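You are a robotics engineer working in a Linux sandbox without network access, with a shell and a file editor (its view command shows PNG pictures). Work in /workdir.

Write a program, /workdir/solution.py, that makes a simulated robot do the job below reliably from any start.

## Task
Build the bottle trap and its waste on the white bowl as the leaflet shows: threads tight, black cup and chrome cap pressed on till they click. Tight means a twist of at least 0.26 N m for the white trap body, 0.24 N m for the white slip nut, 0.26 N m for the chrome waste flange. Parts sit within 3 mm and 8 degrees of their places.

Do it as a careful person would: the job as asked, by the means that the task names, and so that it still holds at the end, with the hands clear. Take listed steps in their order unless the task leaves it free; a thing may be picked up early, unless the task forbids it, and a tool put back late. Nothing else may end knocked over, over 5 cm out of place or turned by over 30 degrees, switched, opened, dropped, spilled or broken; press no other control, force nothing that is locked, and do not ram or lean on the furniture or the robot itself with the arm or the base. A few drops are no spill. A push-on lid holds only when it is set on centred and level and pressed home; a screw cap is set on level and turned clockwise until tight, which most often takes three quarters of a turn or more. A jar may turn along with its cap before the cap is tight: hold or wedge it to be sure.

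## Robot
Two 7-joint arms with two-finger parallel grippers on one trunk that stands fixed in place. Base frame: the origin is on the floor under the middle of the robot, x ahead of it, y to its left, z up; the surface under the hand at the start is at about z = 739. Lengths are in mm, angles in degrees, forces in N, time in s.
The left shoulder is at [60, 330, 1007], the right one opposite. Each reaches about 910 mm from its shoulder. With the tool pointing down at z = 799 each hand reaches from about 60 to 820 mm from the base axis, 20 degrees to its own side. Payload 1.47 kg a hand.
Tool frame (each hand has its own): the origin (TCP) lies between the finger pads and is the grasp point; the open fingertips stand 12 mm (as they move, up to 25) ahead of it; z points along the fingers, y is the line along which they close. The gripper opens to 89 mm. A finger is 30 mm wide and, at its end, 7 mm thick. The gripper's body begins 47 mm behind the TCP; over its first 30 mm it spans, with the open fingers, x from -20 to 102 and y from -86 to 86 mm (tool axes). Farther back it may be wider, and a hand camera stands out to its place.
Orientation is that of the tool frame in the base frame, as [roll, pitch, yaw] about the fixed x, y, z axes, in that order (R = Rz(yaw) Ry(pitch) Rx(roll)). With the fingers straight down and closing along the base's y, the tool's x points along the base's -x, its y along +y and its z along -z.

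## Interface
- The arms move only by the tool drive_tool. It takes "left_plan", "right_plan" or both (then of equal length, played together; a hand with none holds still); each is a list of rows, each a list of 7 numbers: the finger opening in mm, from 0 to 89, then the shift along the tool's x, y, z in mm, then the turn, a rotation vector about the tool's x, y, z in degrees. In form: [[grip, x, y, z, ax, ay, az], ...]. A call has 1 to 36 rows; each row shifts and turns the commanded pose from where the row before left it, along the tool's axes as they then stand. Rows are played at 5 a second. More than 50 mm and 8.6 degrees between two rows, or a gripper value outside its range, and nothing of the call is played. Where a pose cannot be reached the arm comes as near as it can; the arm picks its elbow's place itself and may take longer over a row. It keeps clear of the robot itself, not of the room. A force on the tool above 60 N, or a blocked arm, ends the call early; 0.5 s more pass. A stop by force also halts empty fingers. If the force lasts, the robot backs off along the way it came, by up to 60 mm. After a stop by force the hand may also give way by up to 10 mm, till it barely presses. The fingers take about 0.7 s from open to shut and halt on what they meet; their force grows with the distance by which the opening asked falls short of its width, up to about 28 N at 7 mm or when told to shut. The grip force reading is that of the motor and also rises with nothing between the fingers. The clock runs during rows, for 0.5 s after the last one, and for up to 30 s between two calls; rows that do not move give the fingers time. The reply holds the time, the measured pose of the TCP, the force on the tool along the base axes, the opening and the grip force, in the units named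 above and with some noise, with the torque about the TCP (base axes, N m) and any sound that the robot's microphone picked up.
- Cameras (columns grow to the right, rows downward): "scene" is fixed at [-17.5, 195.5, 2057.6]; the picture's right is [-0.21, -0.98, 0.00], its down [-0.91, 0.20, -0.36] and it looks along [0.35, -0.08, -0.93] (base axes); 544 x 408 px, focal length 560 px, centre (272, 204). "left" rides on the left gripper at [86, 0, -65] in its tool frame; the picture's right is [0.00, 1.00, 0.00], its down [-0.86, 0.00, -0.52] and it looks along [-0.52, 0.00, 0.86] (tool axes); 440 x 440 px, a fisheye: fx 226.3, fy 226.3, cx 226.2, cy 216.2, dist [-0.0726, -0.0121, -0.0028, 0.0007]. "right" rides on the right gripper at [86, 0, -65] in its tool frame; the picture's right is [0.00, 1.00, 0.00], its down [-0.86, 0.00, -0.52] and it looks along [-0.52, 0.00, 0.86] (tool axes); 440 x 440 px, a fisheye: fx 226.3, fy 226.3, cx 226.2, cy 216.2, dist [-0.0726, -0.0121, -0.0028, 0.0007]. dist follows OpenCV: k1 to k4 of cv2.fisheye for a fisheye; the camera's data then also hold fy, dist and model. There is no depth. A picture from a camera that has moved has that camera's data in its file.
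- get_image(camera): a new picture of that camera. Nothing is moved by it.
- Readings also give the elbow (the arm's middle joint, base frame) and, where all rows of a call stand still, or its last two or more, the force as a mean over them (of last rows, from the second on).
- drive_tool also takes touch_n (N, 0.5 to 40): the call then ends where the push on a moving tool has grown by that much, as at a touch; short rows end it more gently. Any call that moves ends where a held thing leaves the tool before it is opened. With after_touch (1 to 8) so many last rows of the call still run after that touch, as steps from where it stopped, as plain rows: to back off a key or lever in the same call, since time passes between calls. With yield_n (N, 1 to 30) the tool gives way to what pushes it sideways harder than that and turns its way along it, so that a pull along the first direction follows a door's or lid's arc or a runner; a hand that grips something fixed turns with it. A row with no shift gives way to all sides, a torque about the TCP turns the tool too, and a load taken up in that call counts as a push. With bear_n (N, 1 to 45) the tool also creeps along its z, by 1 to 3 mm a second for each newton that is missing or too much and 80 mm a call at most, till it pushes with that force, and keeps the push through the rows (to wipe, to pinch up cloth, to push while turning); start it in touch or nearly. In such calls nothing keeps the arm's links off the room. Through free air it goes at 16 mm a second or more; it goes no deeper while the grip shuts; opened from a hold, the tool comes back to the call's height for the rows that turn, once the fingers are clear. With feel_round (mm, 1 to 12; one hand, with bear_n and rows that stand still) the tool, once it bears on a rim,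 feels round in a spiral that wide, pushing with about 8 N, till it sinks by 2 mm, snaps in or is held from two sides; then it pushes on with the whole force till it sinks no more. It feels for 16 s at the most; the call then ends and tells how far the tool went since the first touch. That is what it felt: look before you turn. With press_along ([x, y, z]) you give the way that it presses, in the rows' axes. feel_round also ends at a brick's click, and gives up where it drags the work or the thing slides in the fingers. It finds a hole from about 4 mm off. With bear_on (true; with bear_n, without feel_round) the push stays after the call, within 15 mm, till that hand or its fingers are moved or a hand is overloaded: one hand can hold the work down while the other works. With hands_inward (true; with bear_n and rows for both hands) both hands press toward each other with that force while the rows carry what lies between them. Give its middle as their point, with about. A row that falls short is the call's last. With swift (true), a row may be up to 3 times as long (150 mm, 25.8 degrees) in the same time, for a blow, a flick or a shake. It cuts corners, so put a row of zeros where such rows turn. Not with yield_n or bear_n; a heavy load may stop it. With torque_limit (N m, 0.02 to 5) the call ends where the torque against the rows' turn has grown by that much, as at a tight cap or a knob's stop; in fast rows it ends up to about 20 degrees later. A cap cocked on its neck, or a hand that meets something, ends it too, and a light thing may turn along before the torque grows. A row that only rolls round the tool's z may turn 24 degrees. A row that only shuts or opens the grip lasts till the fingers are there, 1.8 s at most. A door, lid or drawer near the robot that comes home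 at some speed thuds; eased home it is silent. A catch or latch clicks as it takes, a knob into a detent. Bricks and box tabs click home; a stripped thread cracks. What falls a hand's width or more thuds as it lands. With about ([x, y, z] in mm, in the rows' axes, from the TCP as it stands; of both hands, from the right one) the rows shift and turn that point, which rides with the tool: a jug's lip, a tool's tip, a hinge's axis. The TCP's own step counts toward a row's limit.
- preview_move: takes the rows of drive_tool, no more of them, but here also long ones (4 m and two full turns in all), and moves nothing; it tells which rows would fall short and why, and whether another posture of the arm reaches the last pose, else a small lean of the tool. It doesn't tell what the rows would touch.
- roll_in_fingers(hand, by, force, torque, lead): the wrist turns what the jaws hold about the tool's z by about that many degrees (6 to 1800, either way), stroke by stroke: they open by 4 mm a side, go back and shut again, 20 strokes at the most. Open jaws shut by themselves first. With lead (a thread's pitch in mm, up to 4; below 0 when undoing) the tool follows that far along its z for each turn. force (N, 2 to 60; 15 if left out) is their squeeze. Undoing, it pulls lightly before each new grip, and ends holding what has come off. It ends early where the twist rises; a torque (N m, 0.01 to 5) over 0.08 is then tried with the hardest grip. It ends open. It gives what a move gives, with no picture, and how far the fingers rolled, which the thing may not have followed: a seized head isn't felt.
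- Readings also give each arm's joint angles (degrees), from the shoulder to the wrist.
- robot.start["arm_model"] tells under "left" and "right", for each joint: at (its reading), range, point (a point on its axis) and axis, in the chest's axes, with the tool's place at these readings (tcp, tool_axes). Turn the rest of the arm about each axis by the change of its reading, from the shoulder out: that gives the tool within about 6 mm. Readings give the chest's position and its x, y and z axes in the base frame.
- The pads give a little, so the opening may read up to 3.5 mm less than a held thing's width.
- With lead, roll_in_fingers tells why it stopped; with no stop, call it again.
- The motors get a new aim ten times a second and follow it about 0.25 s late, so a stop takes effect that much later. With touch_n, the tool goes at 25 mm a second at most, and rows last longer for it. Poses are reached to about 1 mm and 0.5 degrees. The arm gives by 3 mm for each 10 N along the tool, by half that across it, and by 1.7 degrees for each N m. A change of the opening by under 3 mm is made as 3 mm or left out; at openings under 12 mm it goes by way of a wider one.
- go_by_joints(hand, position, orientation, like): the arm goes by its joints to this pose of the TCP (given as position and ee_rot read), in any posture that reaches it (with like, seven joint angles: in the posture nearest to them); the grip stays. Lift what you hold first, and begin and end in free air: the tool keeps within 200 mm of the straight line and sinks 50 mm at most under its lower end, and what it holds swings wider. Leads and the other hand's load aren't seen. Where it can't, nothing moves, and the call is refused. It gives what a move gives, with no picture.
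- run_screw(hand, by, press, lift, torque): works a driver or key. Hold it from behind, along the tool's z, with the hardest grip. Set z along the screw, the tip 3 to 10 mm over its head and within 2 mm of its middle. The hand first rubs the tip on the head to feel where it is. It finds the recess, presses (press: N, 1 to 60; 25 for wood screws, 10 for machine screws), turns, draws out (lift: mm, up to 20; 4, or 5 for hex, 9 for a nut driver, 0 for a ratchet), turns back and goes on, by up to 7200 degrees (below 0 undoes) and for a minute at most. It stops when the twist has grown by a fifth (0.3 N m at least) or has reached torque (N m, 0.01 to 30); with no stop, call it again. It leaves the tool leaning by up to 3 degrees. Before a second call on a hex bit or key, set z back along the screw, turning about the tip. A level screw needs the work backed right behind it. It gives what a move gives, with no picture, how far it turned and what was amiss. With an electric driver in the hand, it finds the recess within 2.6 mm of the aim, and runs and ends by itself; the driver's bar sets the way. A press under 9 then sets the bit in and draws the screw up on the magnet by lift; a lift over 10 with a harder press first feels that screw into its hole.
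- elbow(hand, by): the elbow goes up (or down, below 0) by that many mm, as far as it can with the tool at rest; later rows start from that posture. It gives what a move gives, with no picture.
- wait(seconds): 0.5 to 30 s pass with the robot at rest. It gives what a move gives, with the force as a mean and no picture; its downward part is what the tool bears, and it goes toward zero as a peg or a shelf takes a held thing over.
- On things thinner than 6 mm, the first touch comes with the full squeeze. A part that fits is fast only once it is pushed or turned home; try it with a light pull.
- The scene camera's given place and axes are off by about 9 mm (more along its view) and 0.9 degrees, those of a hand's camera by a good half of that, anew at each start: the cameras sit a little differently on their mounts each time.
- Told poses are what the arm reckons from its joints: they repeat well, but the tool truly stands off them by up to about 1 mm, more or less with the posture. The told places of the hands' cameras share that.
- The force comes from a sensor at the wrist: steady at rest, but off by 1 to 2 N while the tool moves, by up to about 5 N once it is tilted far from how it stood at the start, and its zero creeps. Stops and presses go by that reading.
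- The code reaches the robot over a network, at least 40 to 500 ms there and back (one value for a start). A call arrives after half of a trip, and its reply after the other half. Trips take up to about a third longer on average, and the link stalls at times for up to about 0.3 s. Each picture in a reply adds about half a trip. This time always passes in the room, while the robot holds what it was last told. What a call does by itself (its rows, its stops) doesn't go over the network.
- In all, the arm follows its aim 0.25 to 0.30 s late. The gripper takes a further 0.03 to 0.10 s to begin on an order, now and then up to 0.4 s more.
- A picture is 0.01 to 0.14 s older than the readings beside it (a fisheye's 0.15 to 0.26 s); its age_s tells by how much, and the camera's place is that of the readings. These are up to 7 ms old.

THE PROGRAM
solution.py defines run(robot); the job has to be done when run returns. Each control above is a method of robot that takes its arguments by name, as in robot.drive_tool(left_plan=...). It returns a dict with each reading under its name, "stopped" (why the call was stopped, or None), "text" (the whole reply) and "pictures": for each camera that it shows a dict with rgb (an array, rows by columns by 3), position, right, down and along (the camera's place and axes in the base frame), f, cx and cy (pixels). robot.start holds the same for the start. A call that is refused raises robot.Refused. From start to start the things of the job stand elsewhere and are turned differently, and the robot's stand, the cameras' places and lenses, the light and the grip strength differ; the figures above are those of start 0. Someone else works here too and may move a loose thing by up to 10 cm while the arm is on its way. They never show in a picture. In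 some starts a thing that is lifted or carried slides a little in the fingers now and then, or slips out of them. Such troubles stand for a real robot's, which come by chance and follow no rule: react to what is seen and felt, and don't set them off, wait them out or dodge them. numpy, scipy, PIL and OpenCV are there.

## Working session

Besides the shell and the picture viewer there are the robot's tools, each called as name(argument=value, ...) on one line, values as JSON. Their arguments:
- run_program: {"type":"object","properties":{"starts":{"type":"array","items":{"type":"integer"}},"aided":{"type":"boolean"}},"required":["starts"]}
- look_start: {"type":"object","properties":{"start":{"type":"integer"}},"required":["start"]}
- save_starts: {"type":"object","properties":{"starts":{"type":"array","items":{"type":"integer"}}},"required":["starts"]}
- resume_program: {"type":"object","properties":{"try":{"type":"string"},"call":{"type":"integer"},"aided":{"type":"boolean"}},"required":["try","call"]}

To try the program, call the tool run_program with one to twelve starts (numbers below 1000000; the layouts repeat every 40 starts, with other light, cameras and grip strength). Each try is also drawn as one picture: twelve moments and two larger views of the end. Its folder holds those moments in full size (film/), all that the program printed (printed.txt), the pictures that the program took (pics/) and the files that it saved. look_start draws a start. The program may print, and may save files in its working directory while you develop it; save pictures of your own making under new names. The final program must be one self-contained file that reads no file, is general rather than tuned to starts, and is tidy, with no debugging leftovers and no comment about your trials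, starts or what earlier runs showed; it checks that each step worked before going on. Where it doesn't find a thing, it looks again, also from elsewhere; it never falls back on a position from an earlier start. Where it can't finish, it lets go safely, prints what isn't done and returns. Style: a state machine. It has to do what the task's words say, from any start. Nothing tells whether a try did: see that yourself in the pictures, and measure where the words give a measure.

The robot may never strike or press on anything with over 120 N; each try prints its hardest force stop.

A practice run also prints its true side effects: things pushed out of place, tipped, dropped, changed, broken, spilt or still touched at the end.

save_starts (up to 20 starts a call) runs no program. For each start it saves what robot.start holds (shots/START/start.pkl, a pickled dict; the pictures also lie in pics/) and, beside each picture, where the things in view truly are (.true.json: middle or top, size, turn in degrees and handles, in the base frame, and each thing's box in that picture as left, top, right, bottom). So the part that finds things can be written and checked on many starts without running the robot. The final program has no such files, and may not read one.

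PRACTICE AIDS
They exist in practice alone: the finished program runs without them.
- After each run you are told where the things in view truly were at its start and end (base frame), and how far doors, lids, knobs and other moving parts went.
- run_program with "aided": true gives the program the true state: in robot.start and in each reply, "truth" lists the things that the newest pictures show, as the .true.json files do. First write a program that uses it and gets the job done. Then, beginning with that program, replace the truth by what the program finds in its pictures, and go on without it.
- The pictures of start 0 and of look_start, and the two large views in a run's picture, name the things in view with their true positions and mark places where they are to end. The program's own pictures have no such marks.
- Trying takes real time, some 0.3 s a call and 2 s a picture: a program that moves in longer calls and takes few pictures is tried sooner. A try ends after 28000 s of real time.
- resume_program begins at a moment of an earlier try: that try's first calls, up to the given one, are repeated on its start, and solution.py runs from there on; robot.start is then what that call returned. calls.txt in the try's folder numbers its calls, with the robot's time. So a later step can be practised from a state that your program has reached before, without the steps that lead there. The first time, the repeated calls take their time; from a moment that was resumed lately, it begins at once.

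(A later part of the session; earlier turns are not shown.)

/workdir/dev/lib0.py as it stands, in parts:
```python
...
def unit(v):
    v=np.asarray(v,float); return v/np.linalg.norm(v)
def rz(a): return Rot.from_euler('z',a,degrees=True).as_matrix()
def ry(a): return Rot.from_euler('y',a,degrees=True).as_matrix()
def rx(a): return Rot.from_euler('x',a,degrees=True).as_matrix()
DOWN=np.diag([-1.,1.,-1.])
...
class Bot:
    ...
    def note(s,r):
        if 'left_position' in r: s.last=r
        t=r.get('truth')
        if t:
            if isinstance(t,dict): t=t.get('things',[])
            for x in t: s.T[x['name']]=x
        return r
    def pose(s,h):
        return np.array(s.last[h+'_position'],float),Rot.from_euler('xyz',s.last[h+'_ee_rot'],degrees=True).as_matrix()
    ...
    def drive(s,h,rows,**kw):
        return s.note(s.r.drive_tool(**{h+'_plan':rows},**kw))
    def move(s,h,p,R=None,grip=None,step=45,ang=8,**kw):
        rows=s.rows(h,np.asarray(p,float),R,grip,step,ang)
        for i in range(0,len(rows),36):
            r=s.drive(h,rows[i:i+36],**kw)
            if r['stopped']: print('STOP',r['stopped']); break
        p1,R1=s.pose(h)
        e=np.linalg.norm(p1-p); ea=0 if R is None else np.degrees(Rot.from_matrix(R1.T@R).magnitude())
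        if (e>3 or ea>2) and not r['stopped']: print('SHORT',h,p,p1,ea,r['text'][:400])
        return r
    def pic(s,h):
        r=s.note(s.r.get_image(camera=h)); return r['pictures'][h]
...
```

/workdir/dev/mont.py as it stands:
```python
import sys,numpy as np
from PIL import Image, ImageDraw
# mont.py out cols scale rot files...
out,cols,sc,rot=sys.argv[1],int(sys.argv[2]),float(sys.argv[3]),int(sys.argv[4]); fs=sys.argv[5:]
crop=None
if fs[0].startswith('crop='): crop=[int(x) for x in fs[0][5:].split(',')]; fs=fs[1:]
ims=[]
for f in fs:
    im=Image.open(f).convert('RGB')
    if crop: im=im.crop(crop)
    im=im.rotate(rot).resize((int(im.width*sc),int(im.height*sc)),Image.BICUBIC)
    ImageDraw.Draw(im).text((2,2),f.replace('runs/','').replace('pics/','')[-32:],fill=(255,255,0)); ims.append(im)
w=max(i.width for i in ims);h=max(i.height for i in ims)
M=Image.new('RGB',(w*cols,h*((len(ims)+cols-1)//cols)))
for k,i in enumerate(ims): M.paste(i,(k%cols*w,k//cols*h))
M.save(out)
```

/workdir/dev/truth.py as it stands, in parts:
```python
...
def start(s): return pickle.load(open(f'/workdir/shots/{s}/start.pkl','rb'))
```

View /workdir/dev/v.png

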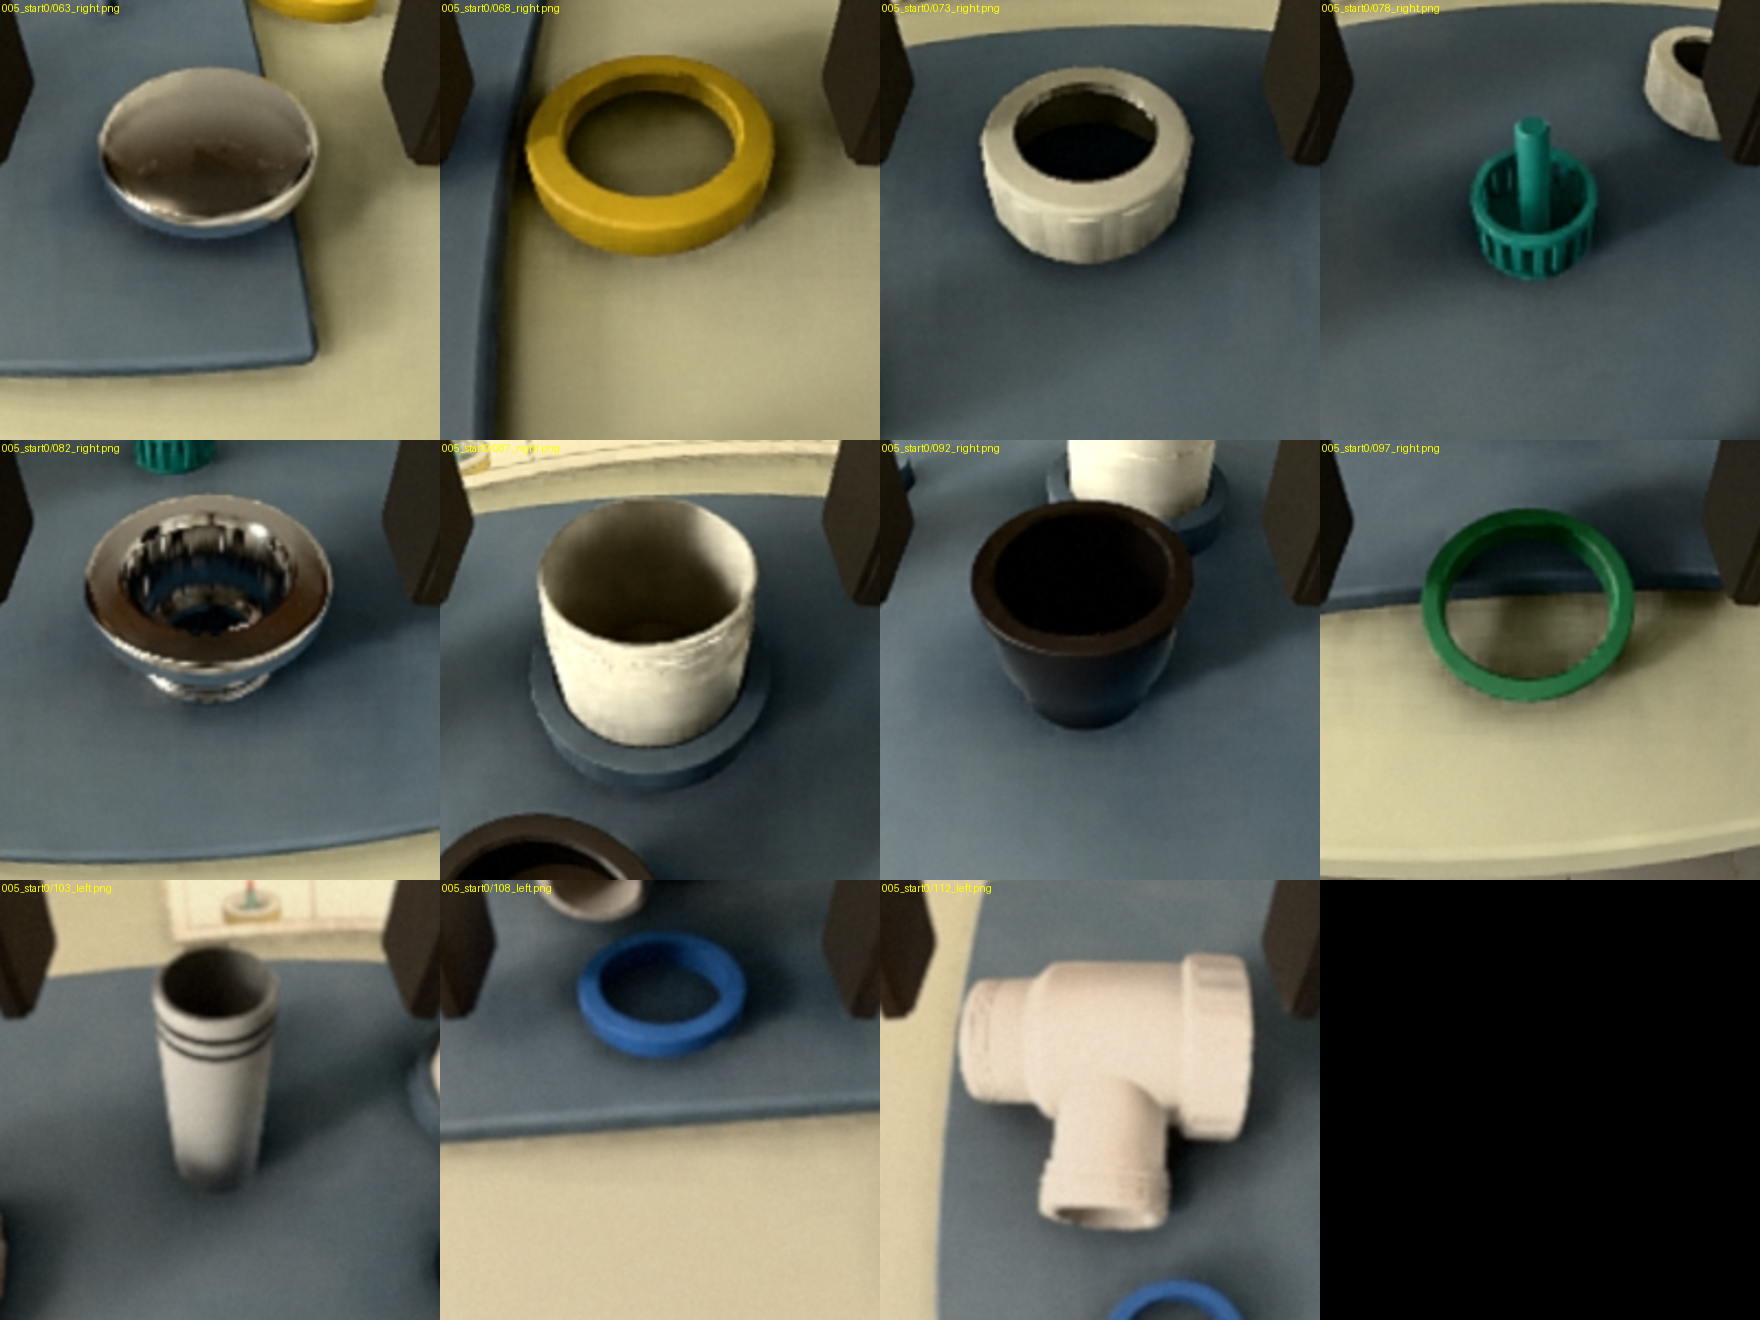

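View /workdir/dev/v2.png

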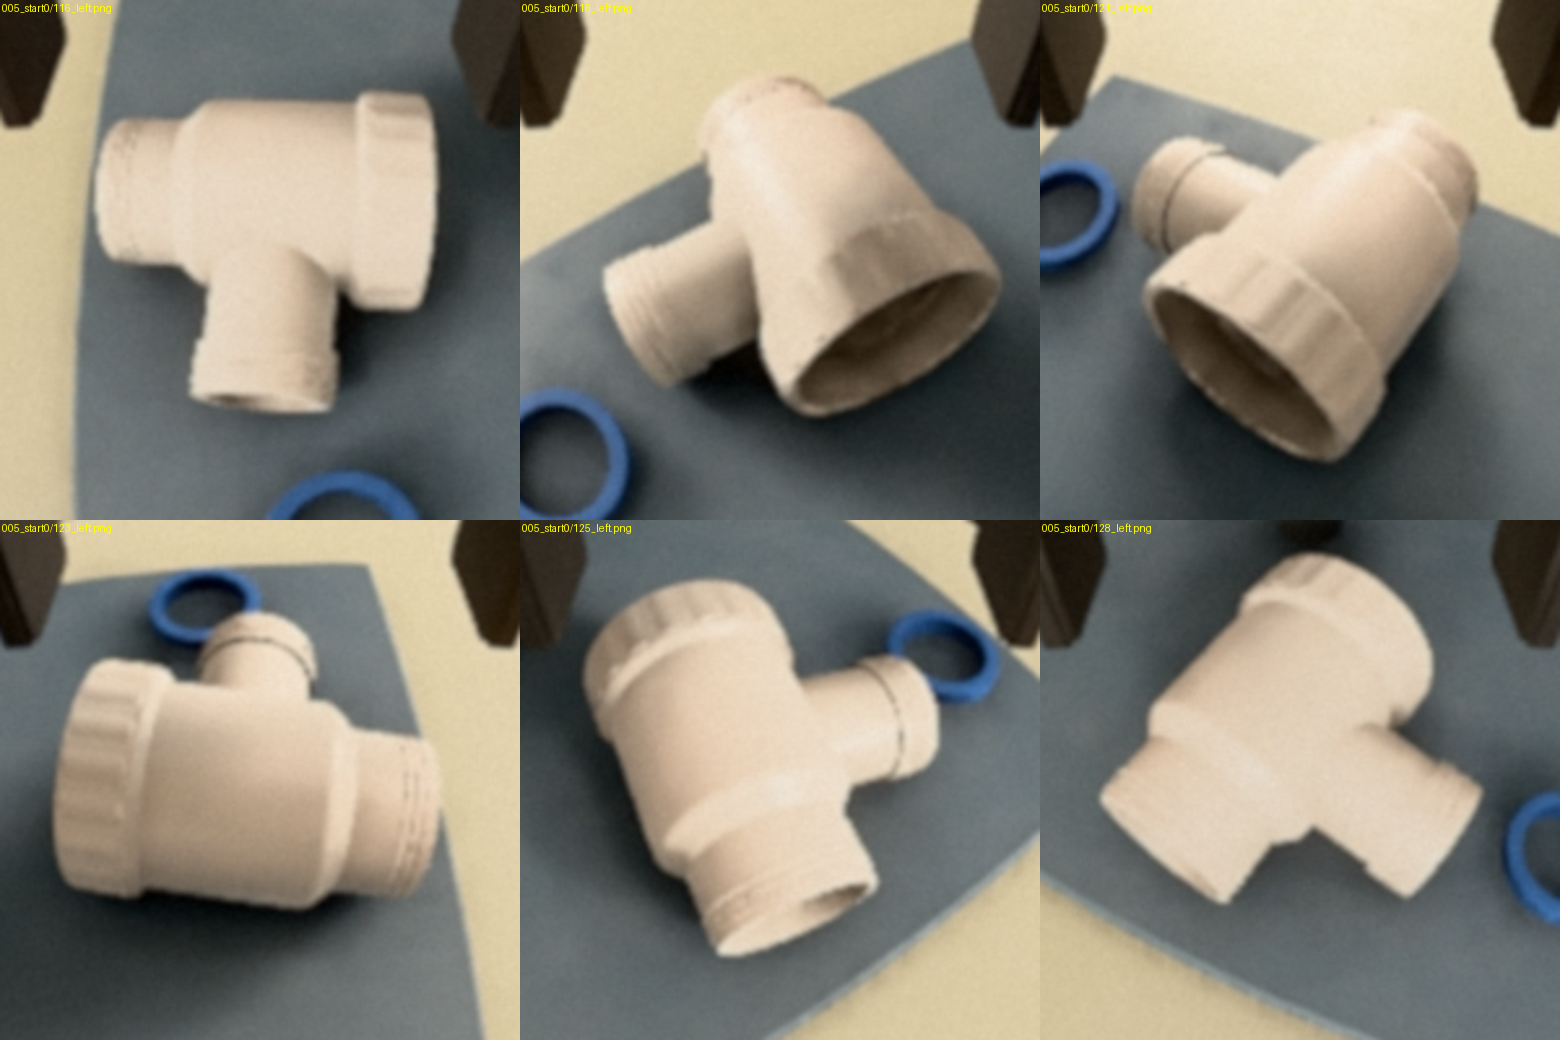

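```bash
cd /workdir; sed -i "s/print('STOP',r\['stopped'\])/print('STOP',r['stopped'][:70])/" dev/lib0.py; cat > dev/e3.py <<'E'
def frame(z,x):
    z=unit(z); x=unit(np.asarray(x,float)-z*np.dot(x,z)); return np.column_stack([x,np.cross(z,x),z])
def run(robot):
    b=Bot(robot)
    T=dict(b.T)
    for h,o,sg,names in (('right','left',1,[('chrome waste cap',10),('yellow basin gasket',8),('white slip nut',12),('teal hair catcher',14),('chrome waste flange',10),('black waste cup',12),('green bowl seal',7)]),('left','right',-1,[('grey inlet pipe',25),('blue cone washer',7)])):
        b.move(h,[430,-sg*200,1000],DOWN)
        Rv=frame([0,-sg,0],[0,0,1])
        r=b.note(robot.go_by_joints(hand=o,position=[430,sg*100,980],orientation=list(Rot.from_matrix(Rv@ry(0.5)).as_euler('xyz',degrees=True))))
        print(r['time_s'],r[o+'_position'],r[o+'_joint angles'])
        for n,dep in names:
            t=T[n]; c=np.array(t['centre']); top=t['foot_top_z'][1]; w=t['size'][0]
            g=np.array([c[0],c[1],top-dep+23.5])
            b.move(h,g+[0,0,80],DOWN,grip=w+16)
            b.move(h,g,DOWN)
            r=b.drive(h,[[0,0,0,0,0,0,0]]); b.grip[h]=0
            print(n,r[h+'_finger_gap'],r[h+'_finger_force'],r[h+'_contact_force'],r['time_s'])
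            b.move(h,g+[0,0,80],DOWN)
            b.move(h,[430,-sg*100,g[2]+80],DOWN)
            b.move(h,[430,-sg*100,1066],DOWN)
            r=b.move(h,[430,sg*55,1095],DOWN); print(r[h+'_finger_gap'],r[h+'_contact_force'],r[h+'_position'],r[h+'_ee_rot']); b.pic(o); b.pic(h)
            b.move(h,[430,sg*40,1085],rx(sg*65)@rz(sg*90)@DOWN); b.pic(o)
            b.move(h,[430,-sg*100,1066],DOWN)
            b.move(h,[430,-sg*100,g[2]+80],DOWN)
            b.move(h,g+[0,0,80],DOWN); b.move(h,g+[0,0,.5],DOWN)
            b.drive(h,[[w+16,0,0,0,0,0,0]]); b.grip[h]=w+16
            b.move(h,g+[0,0,80],DOWN)
        b.move(h,[430,-sg*200,900],DOWN); b.move(h,[430,-sg*200,1000],DOWN)
        r=b.note(robot.go_by_joints(hand=o,position=[430,sg*250,1050],orientation=[180,0,180],like=robot.start[o+'_joint angles']))
E
cat dev/lib0.py dev/e3.py > solution.py
```

```text
(no output)
```

run_program(starts=[5], aided=true)

```text
start 5: the program ran to its end; ended at 246 s after 163 calls; force stops 0; side effects: none; picture: runs/006_start5/film.png
truly, at the start (base frame, mm): green bowl seal middle [505.0, 10.0, 754.0], turned -118.0 degrees; grey inlet pipe middle [556.0, 173.0, 797.0], turned 42.0 degrees; blue cone washer middle [347.0, 327.0, 754.0], turned 46.0 degrees; yellow basin gasket middle [505.0, -173.0, 755.0], turned 144.0 degrees; teal hair catcher middle [400.0, -179.0, 771.0], turned 31.0 degrees; white trap body middle [551.0, 425.0, 773.0], turned -92.0 degrees; white slip nut middle [328.0, 61.0, 759.0], turned 167.0 degrees; black waste cup middle [350.0, -96.0, 772.0], turned -177.0 degrees; chrome waste flange middle [381.0, -12.0, 765.0], turned -84.0 degrees; chrome waste cap middle [478.0, -88.0, 758.0], turned -68.0 degrees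; white trap bowl middle [499.0, 111.0, 777.0], turned -84.0 degrees; trap parts board middle [454.0, 106.0, 753.0], turned -84.0 degrees; trap leaflet middle [738.0, 51.0, 873.0], turned -84.0 degrees
truly, at the end (base frame, mm): green bowl seal middle [504.0, 11.0, 754.0], turned -119.0 degrees; grey inlet pipe middle [556.0, 173.0, 797.0], turned 42.0 degrees; blue cone washer middle [348.0, 327.0, 754.0], turned 47.0 degrees; yellow basin gasket middle [504.0, -173.0, 755.0], turned 146.0 degrees; teal hair catcher middle [398.0, -179.0, 771.0], turned 31.0 degrees; white trap body middle [551.0, 425.0, 773.0], turned -92.0 degrees; white slip nut middle [328.0, 61.0, 759.0], turned 167.0 degrees; black waste cup middle [350.0, -95.0, 772.0], turned -177.0 degrees; chrome waste flange middle [381.0, -11.0, 765.0], turned -84.0 degrees; chrome waste cap middle [478.0, -88.0, 758.0], turned -67.0 degrees; white trap bowl middle [499.0, 111.0, 777.0], turned -84.0 degrees; trap parts board middle [454.0, 106.0, 753.0], turned -84.0 degrees; trap leaflet middle [738.0, 51.0, 873.0], turned -84.0 degrees
on: [429.3, 42.4, 1085.1]
right_ee_rot: [171.5, 60.0, -104.4]
right_contact_for
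black waste cup 51.7 27.4 [0.0, -0.1, 0.0] 132.5
51.7 [0.2, -0.5, 0.0] [430.6, 54.8, 1094.3] [-179.7, 0.1, 179.9]
SHORT right [430, 40, 1085] [ 428.3   43.5 1087.7] 8.886162492545871 time_s: 142.8
left_position: [430.1, 100.1, 979.6]
left_ee_rot: [-6.6, -89.5, 96.5]
left_contact_force: [1.4, 0.0, -1.5]
left_wrist_torque: [-0.25, 0.02, -0.31]
left_finger_gap: 88.7
left_finger_force: 0.1
left_joint angles: [95.1, -74.5, -91.1, 147.8, 32.2, 31.3, -118.1]
left_elbow: [137.9, 606.9, 1084.1]
right_position: [428.3, 43.5, 1087.7]
right_ee_rot: [172.4, 60.5, -103.6]
right_contact_forc
green bowl seal 23.9 27.4 [0.3, 0.3, 3.4] 157.7
23.9 [-0.3, -0.6, 0.3] [431.2, 55.2, 1094.2] [180.0, 0.1, 179.7]
SHORT right [430, 40, 1085] [ 427.6   42.3 1086.8] 8.904002818908967 time_s: 166.8
left_position: [430.1, 100.2, 979.6]
left_ee_rot: [-6.4, -89.5, 96.3]
left_contact_force: [1.2, 0.0, -1.4]
left_wrist_torque: [-0.24, 0.02, -0.28]
left_finger_gap: 88.7
left_finger_force: 0.2
left_joint angles: [95.1, -74.5, -91.1, 147.8, 32.1, 31.3, -118.1]
left_elbow: [136.9, 607.1, 1084.2]
right_position: [427.6, 42.3, 1086.8]
right_ee_rot: [171.3, 60.6, -104.4]
right_contact_forc
188.6 [430.2, -100.2, 979.7] [96.4, -56.0, -91.7, 145.1, 55.0, 43.4, -134.1]
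grey inlet pipe 31.9 27.8 [0.1, -0.1, 0.2] 192.0
31.9 [0.2, -0.1, -0.2] [431.0, -53.5, 1095.3] [-179.8, -0.1, -179.9]
SHORT left [430, -40, 1085] [ 430.3  -41.5 1085.6] 9.14594256751733 time_s: 201.8
left_position: [430.3, -41.5, 1085.6]
left_ee_rot: [-171.5, 60.2, 104.3]
left_contact_force: [0.8, 0.1, -1.3]
left_wrist_torque: [-0.17, 0.05, -0.18]
left_finger_gap: 31.9
left_finger_force: 28.0
left_joint angles: [143.4, -113.4, -56.0, 128.7, -88.9, 69.8, -175.4]
left_elbow: [310.9, 462.1, 918.1]
left hand out of reach, approached as far as the arm can: row 14 (row 14: joint 7 at i
blue cone washer 22.8 24.4 [0.1, -0.1, 0.0] 217.6
22.4 [-0.1, -0.3, -0.1] [429.2, -55.9, 1094.8] [-179.8, -0.2, 179.9]
SHORT left [430, -40, 1085] [ 429.   -41.5 1086. ] 8.841633394283427 time_s: 228.9
left_position: [429.0, -41.5, 1086.0]
left_ee_rot: [-172.3, 60.1, 103.3]
left_contact_force: [0.5, 0.0, -1.2]
left_wrist_torque: [-0.17, 0.02, -0.12]
left_finger_gap: 22.4
left_finger_force: 22.7
left_joint angles: [145.2, -115.6, -54.0, 128.8, -90.4, 72.7, -175.6]
left_elbow: [312.0, 453.0, 908.0]
left hand out of reach, approached as far as the arm can: row 14 (row 14: joint 2, 7 a
```

```bash
cd /workdir; d=$(ls -d runs/* | tail -1); ls $d/pics/*.png | xargs -n1 basename | tr '\n' ' '
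```

```text
000_left.png 000_right.png 000_scene.png 012_left.png 013_right.png 016_left.png 034_left.png 035_right.png 037_left.png 055_left.png 056_right.png 058_left.png 076_left.png 077_right.png 080_left.png 097_left.png 098_right.png 101_left.png 117_left.png 118_right.png 121_left.png 137_left.png 138_right.png 140_left.png 162_right.png 163_left.png 166_right.png 181_right.png 182_left.png 185_right.png 
```

```bash
cd /workdir; d=runs/006_start5; grep -E "^(chrome|yellow|white|teal|black|green|grey|blue)" $d/printed.txt; python3 dev/mont.py dev/v.png 6 1.7 0 crop=136,0,316,240 $d/pics/{012,034,055,076,097,117}_left.png $d/pics/{016,037,058,080,101,121}_left.png $d/pics/{137,140}_left.png $d/pics/{162,166,181,185}_right.png;  python3 dev/mont.py dev/v2.png 5 1.6 180 crop=106,160,346,390 $d/pics/{013,035,056,077,098,118,138}_right.png $d/pics/{163,182}_left.png
```

```text
chrome waste cap 51.7 28.1 [0.2, -0.2, 0.0] 7.8
yellow basin gasket 26.4 28.0 [0.3, 0.9, 3.5] 31.4
white slip nut 49.2 28.1 [-0.1, 0.2, 0.3] 56.8
teal hair catcher 8.0 28.1 [0.1, -0.1, -0.1] 81.9
chrome waste flange 57.6 28.1 [0.3, 0.2, 0.0] 108.7
black waste cup 51.7 27.4 [0.0, -0.1, 0.0] 132.5
green bowl seal 23.9 27.4 [0.3, 0.3, 3.4] 157.7
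grey inlet pipe 31.9 27.8 [0.1, -0.1, 0.2] 192.0
blue cone washer 22.8 24.4 [0.1, -0.1, 0.0] 217.6
```

View /workdir/dev/v.png

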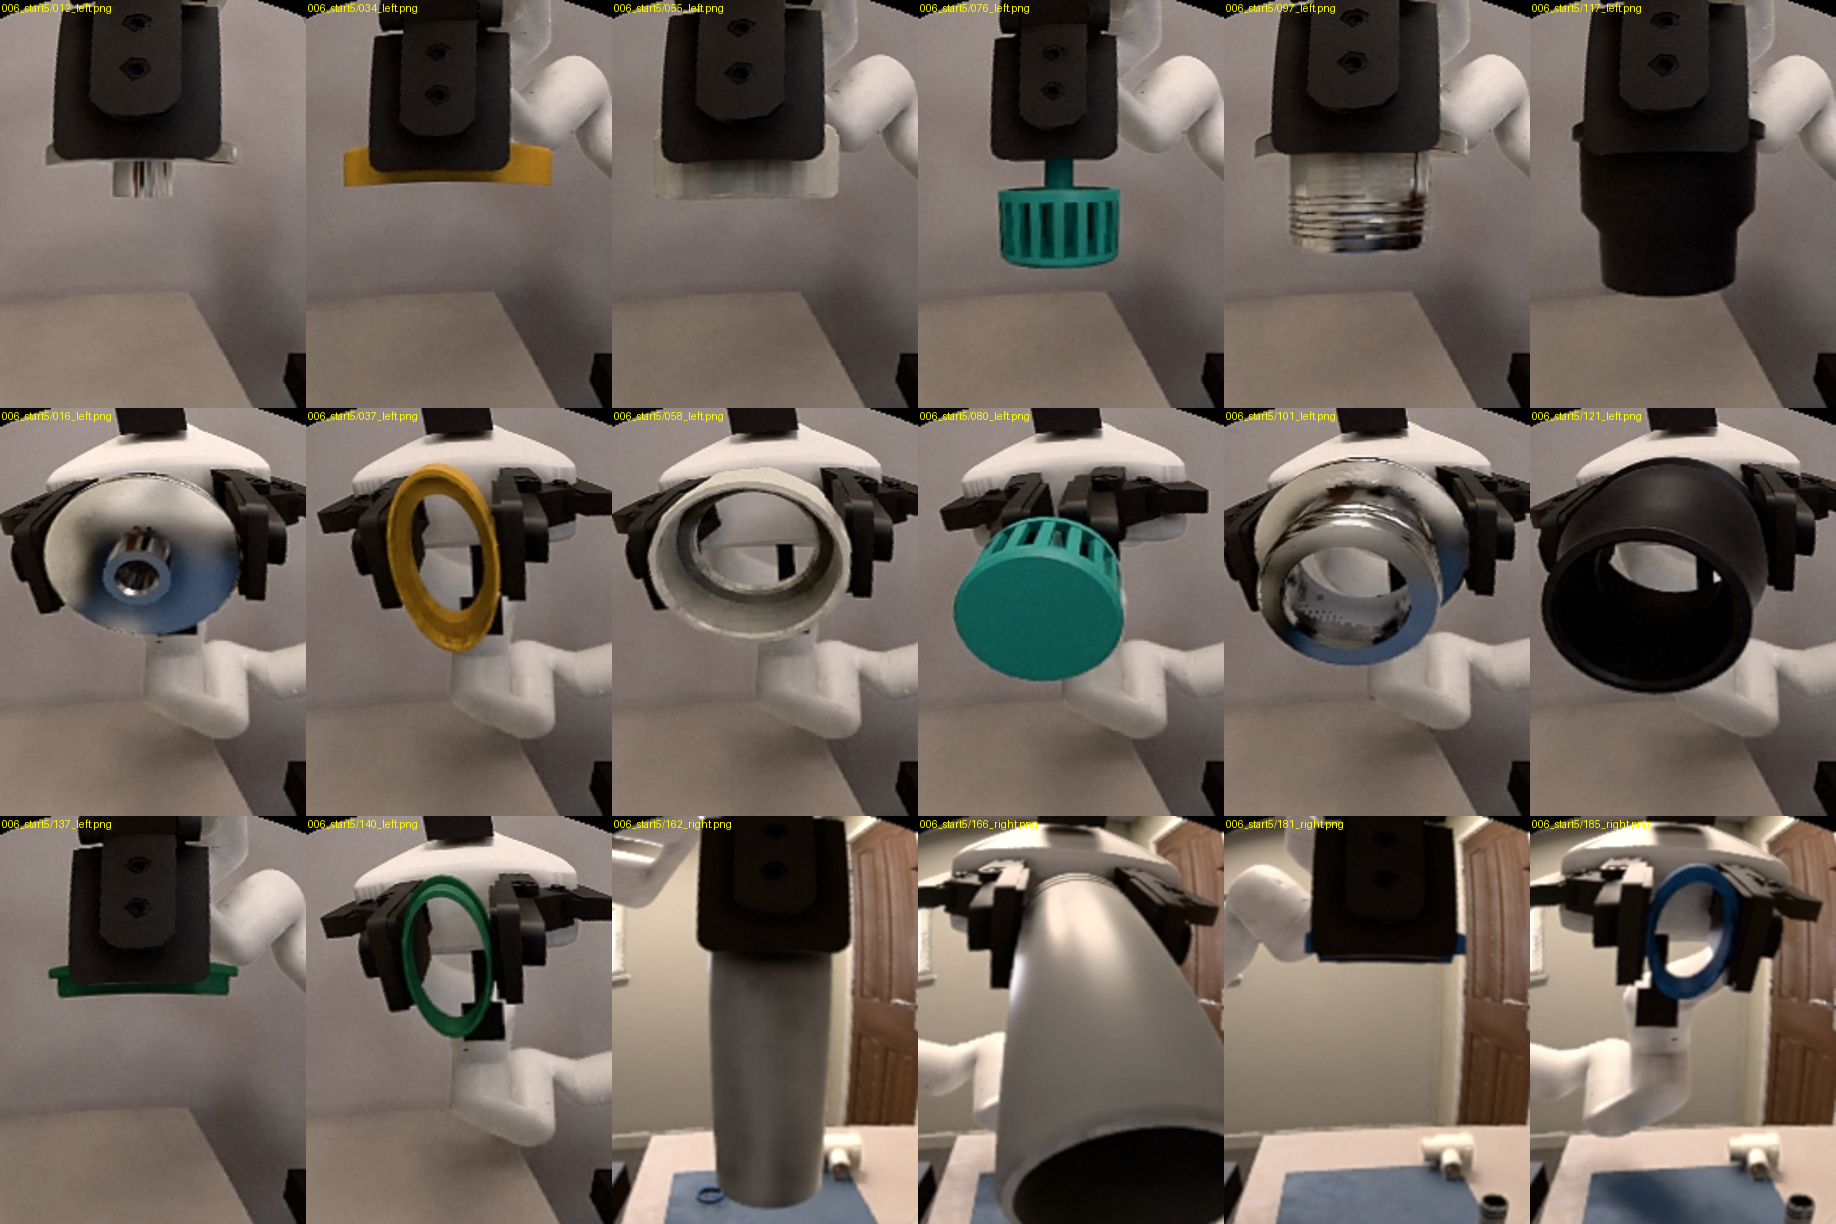

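View /workdir/dev/v2.png

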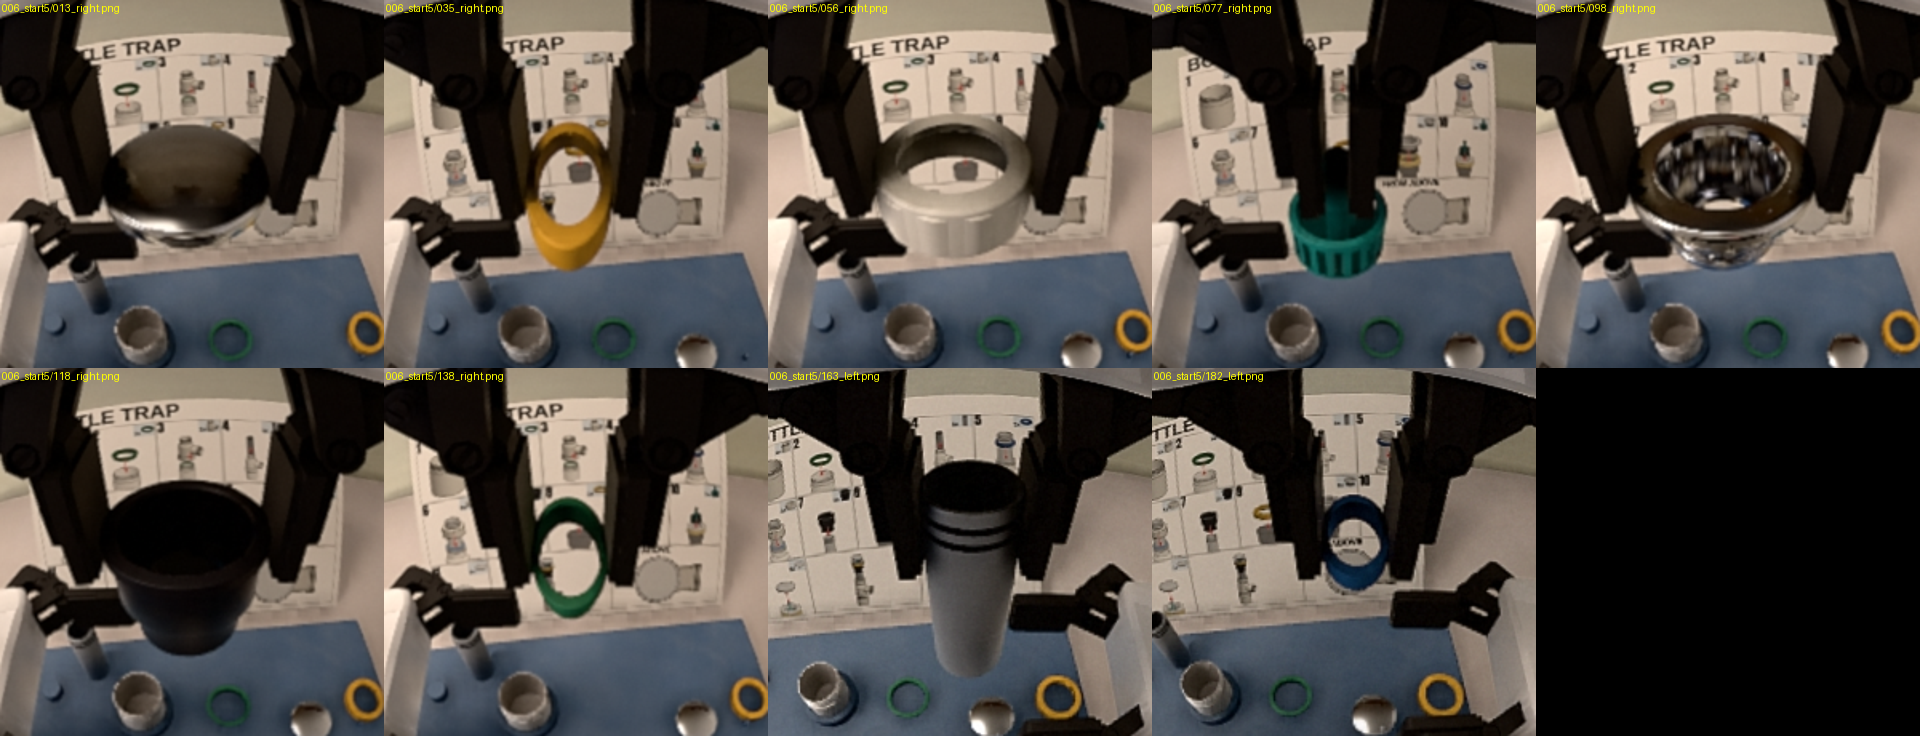

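```bash
cd /workdir; cat > dev/cam.py <<'E'
import json,numpy as np,cv2
from PIL import Image
def load(f):
    p=json.load(open(f.replace('.png','.json'))); p={k:(np.array(v) if isinstance(v,list) else v) for k,v in p.items()}
    p['rgb']=np.array(Image.open(f).convert('RGB')); return p
def proj(p,X):
    d=np.asarray(X,float)-p['position']; x,y,z=d@p['right'],d@p['down'],d@p['along']
    if 'dist' not in p: return np.stack([p['cx']+p['f']*x/z,p['cy']+p['f']*y/z],-1)
    r=np.hypot(x,y)+1e-9; t=np.arctan2(r,z); k=p['dist']; t2=t*t
    td=t*(1+t2*(k[0]+t2*(k[1]+t2*(k[2]+t2*k[3]))))
    return np.stack([p['cx']+p['f']*td*x/r,p['cy']+p['fy']*td*y/r],-1)
def plane(p,o,u,v,ur,vr,s=6,gamma=1.0,grid=10):
    a=np.arange(ur[0]*s,ur[1]*s)/s; b=np.arange(vr[0]*s,vr[1]*s)/s
    X=np.asarray(o,float)+a[None,:,None]*np.asarray(u,float)+b[:,None,None]*np.asarray(v,float)
    m=proj(p,X).astype(np.float32)
    im=cv2.remap(p['rgb'],m[...,0],m[...,1],cv2.INTER_CUBIC)
    im=(255*(im/255.)**gamma).astype(np.uint8)
    if grid:
      for x in range(-200,200,grid):
        for y in range(-200,200,grid):
            i,j=int((y-vr[0])*s),int((x-ur[0])*s)
            if 0<=i<im.shape[0] and 0<=j<im.shape[1]: cv2.drawMarker(im,(j,i),(255,0,0) if x and y else (0,255,255),cv2.MARKER_CROSS,5)
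    return im
E
cd dev; python3 -c "
from cam import *
d='../runs/006_start5/pics/'
ims=[plane(load(d+n+'_left.png'),[430,55,1095],[1,0,0],[0,0,-1],(-38,38),(8,62),gamma=0.6) for n in '012 034 055 076 097 117 137'.split()]+[plane(load(d+'181_right.png'),[430,-55,1095],[1,0,0],[0,0,-1],(-38,38),(8,62),gamma=.6)]
Image.fromarray(np.vstack([np.hstack(ims[:4]),np.hstack(ims[4:])])).save('v.png')
d='../runs/005_start0/pics/'
L=[('068_right',[536,-248,750]),('073_right',[581,-93,768]),('082_right',[413,-41,779]),('087_right',[539,106,804]),('092_right',[457,126,794]),('103_left',[509,232,843]),('108_left',[361,342,757]),('078_right',[516,-26,768])]
ims=[plane(load(d+n+'.png'),o,[0,-1,0],[-1,0,0],(-35,35),(-35,35),gamma=0.7) for n,o in L]
Image.fromarray(np.vstack([np.hstack(ims[:4]),np.hstack(ims[4:])])).save('v2.png')
"

```

```text
(no output)
```

View /workdir/dev/v.png

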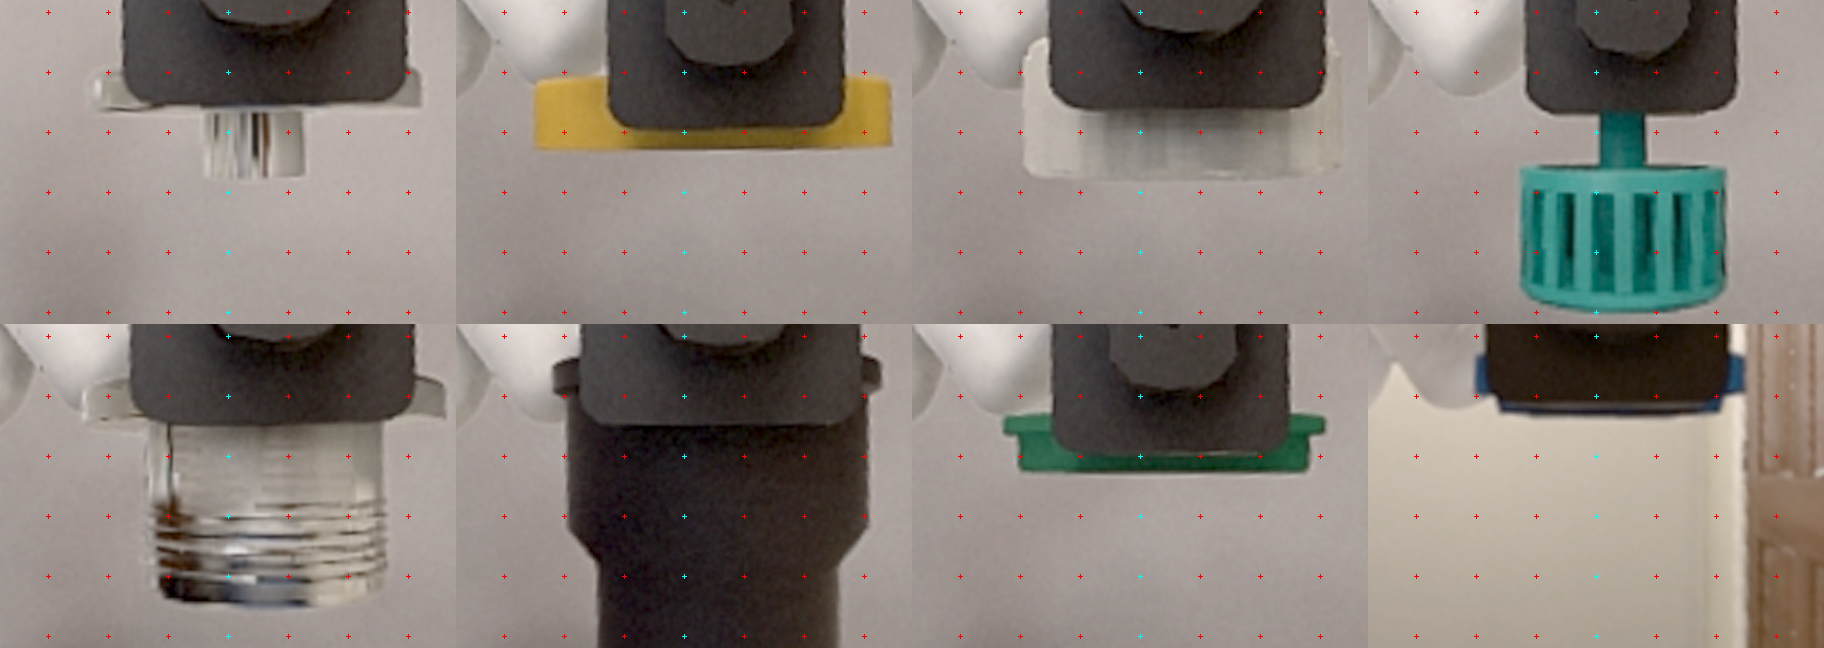

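View /workdir/dev/v2.png

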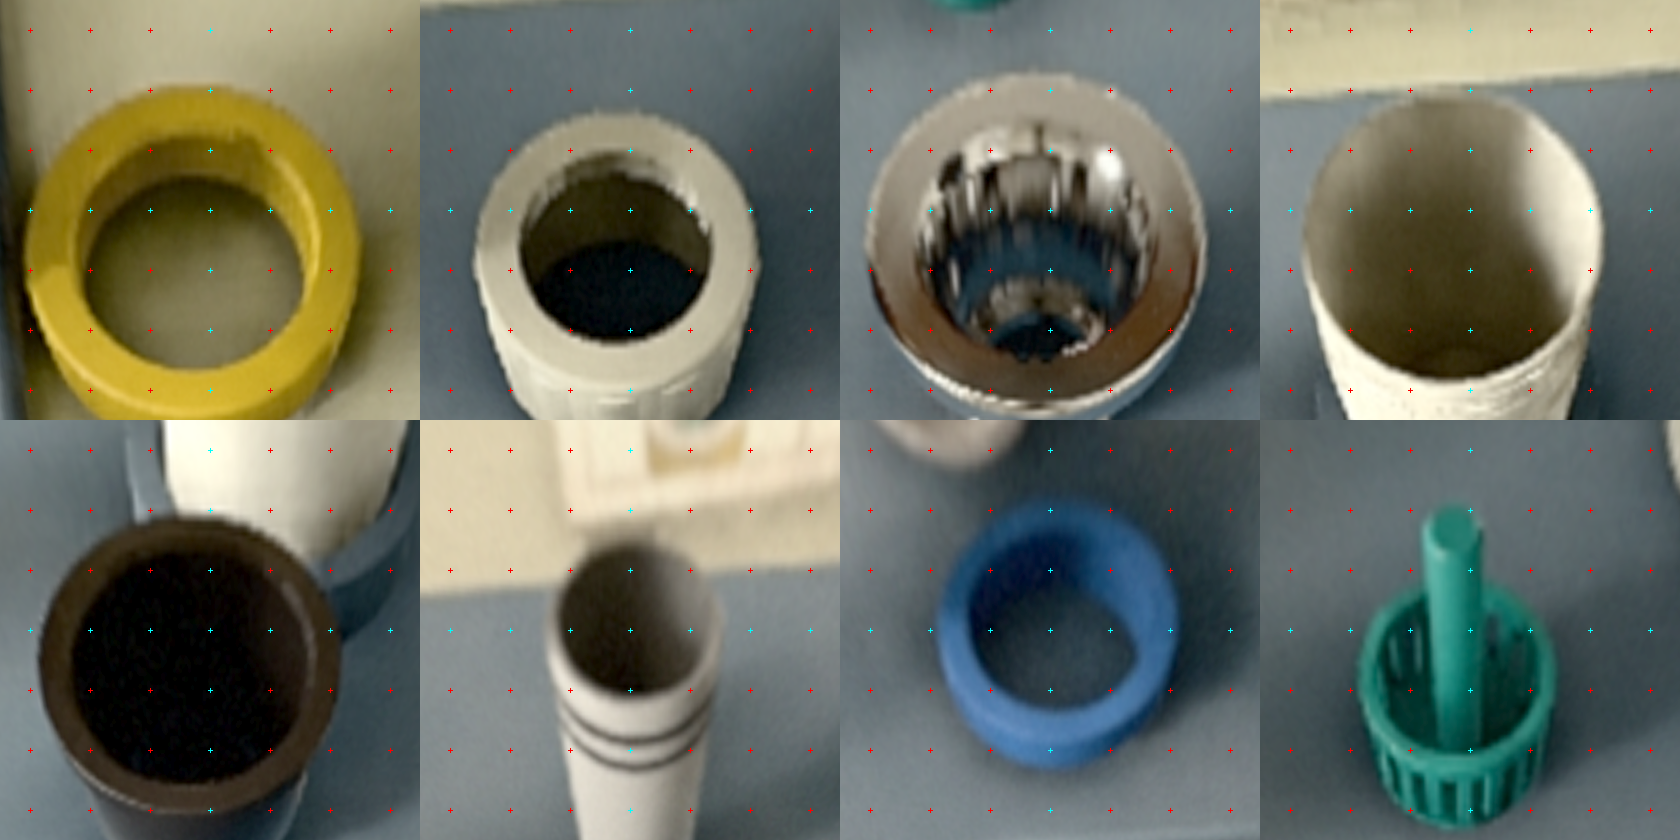

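View /workdir/dev/v2.png

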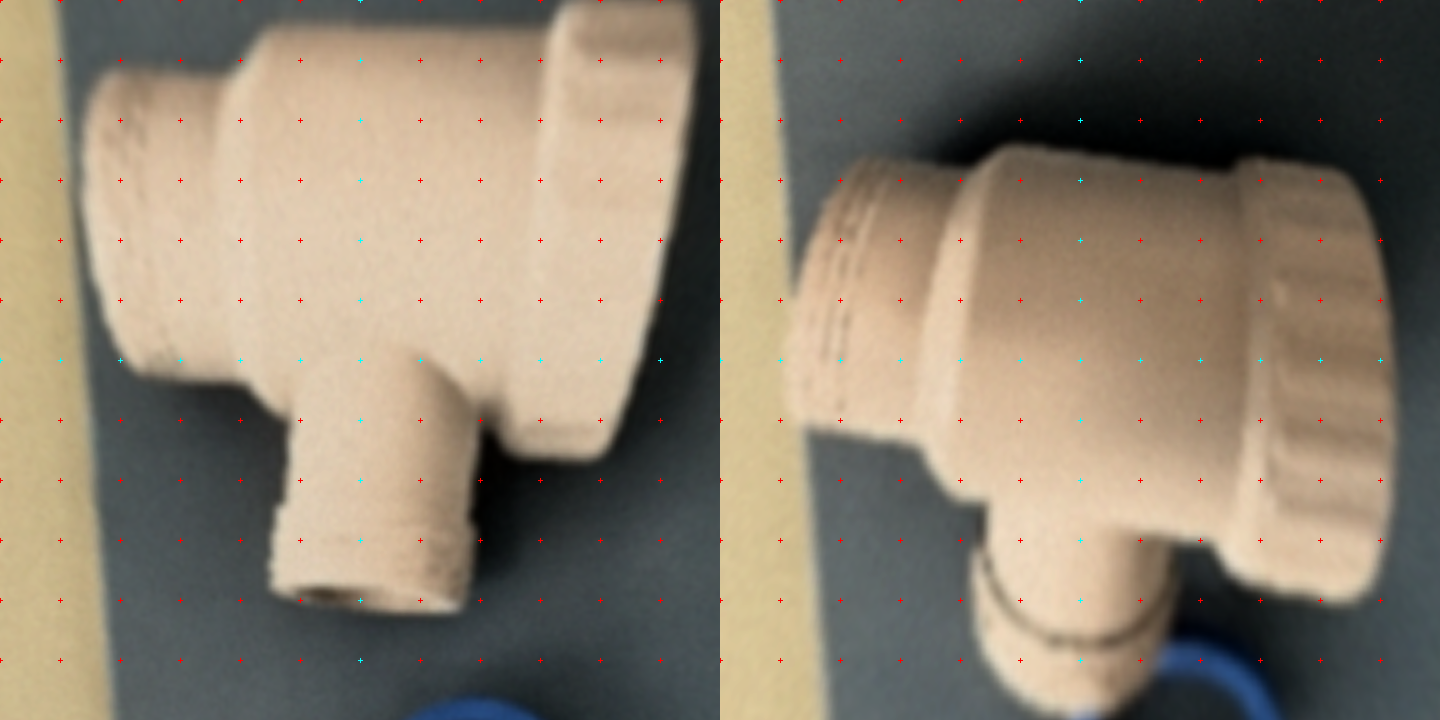

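```bash
cd /workdir; cat > dev/e4.py <<'E'
def frame(z,x):
    z=unit(z); x=unit(np.asarray(x,float)-z*np.dot(x,z)); return np.column_stack([x,np.cross(z,x),z])
def run(robot):
    b=Bot(robot); t0=time.time()
    T=dict(b.T); data=[]
    def snap(h,tag):
        b.drive(h,[[b.grip[h],0,0,0,0,0,0]])
        p=b.pic(h); data.append((tag,h,p,{k:v for k,v in b.last.items() if k not in('truth','text','pictures')}))
    def az(h,c): return np.degrees(np.arctan2(c[1]-(330 if h=='left' else -330),c[0]-60))
    bowl=np.array(T['white trap bowl']['centre'])+[0,0,28]; zb=bowl[2]-56
    for h,o,sg in (('right','left',-1),('left','right',1)):
        b.move(o,[330,-sg*420,1050],None)
        a=az(h,bowl)+180
        R=rz(a+sg*-110)@DOWN
        t=b.last['time_s']
        r=b.note(robot.go_by_joints(hand=h,position=list(bowl+[0,0,130]),orientation=list(Rot.from_matrix(R).as_euler('xyz',degrees=True))))
        print('gbj',r['time_s']-t,r[h+'_joint angles'],r[h+'_position'],bowl)
        for yaw,dz,tx,ty in ((-110,45,0,0),(-70,110,15,0),(-20,45,0,0),(0,50,0,20),(30,90,-15,-10),(70,45,0,0),(130,60,0,0)):
            R=rz(a+sg*yaw)@DOWN@rx(tx)@ry(ty)
            b.move(h,bowl-R[:,2]*dz,R); snap(h,'white trap bowl')
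        print(b.last[h+'_joint angles'])
        ys=[120,50,-50]
        for n,t in T.items():
            if n.startswith('trap') or 'bowl' in n and 'seal' not in n: continue
            c=np.array(t['centre'])
            if (c[1]-bowl[1])*sg<0: continue
            z=max(t['foot_top_z'][1]+32,zb+62)
            p=b.pose(h)[0]; b.move(h,[p[0],p[1],zb+135],None)
            b.move(h,[c[0],c[1],zb+135],rz(az(h,c)+180+sg*ys[0])@DOWN)
            for yaw in ys:
                b.move(h,[c[0],c[1],z],rz(az(h,c)+180+sg*yaw)@DOWN); snap(h,n)
            ys=ys[::-1]
        p=b.pose(h)[0]; b.move(h,[p[0],p[1],zb+135],None); b.move(h,[450,sg*200,1000],None)
    pickle.dump((T,data),open('data.pkl','wb'))
    print('real',time.time()-t0,time.ctime(t0))
E
sed -i "s/r\['text'\]\[:400\]/[l[:200] for l in r['text'].split('\\\\n') if 'reach' in l]/" dev/lib0.py
cat dev/lib0.py dev/e4.py > solution.py
```

```text
(no output)
```

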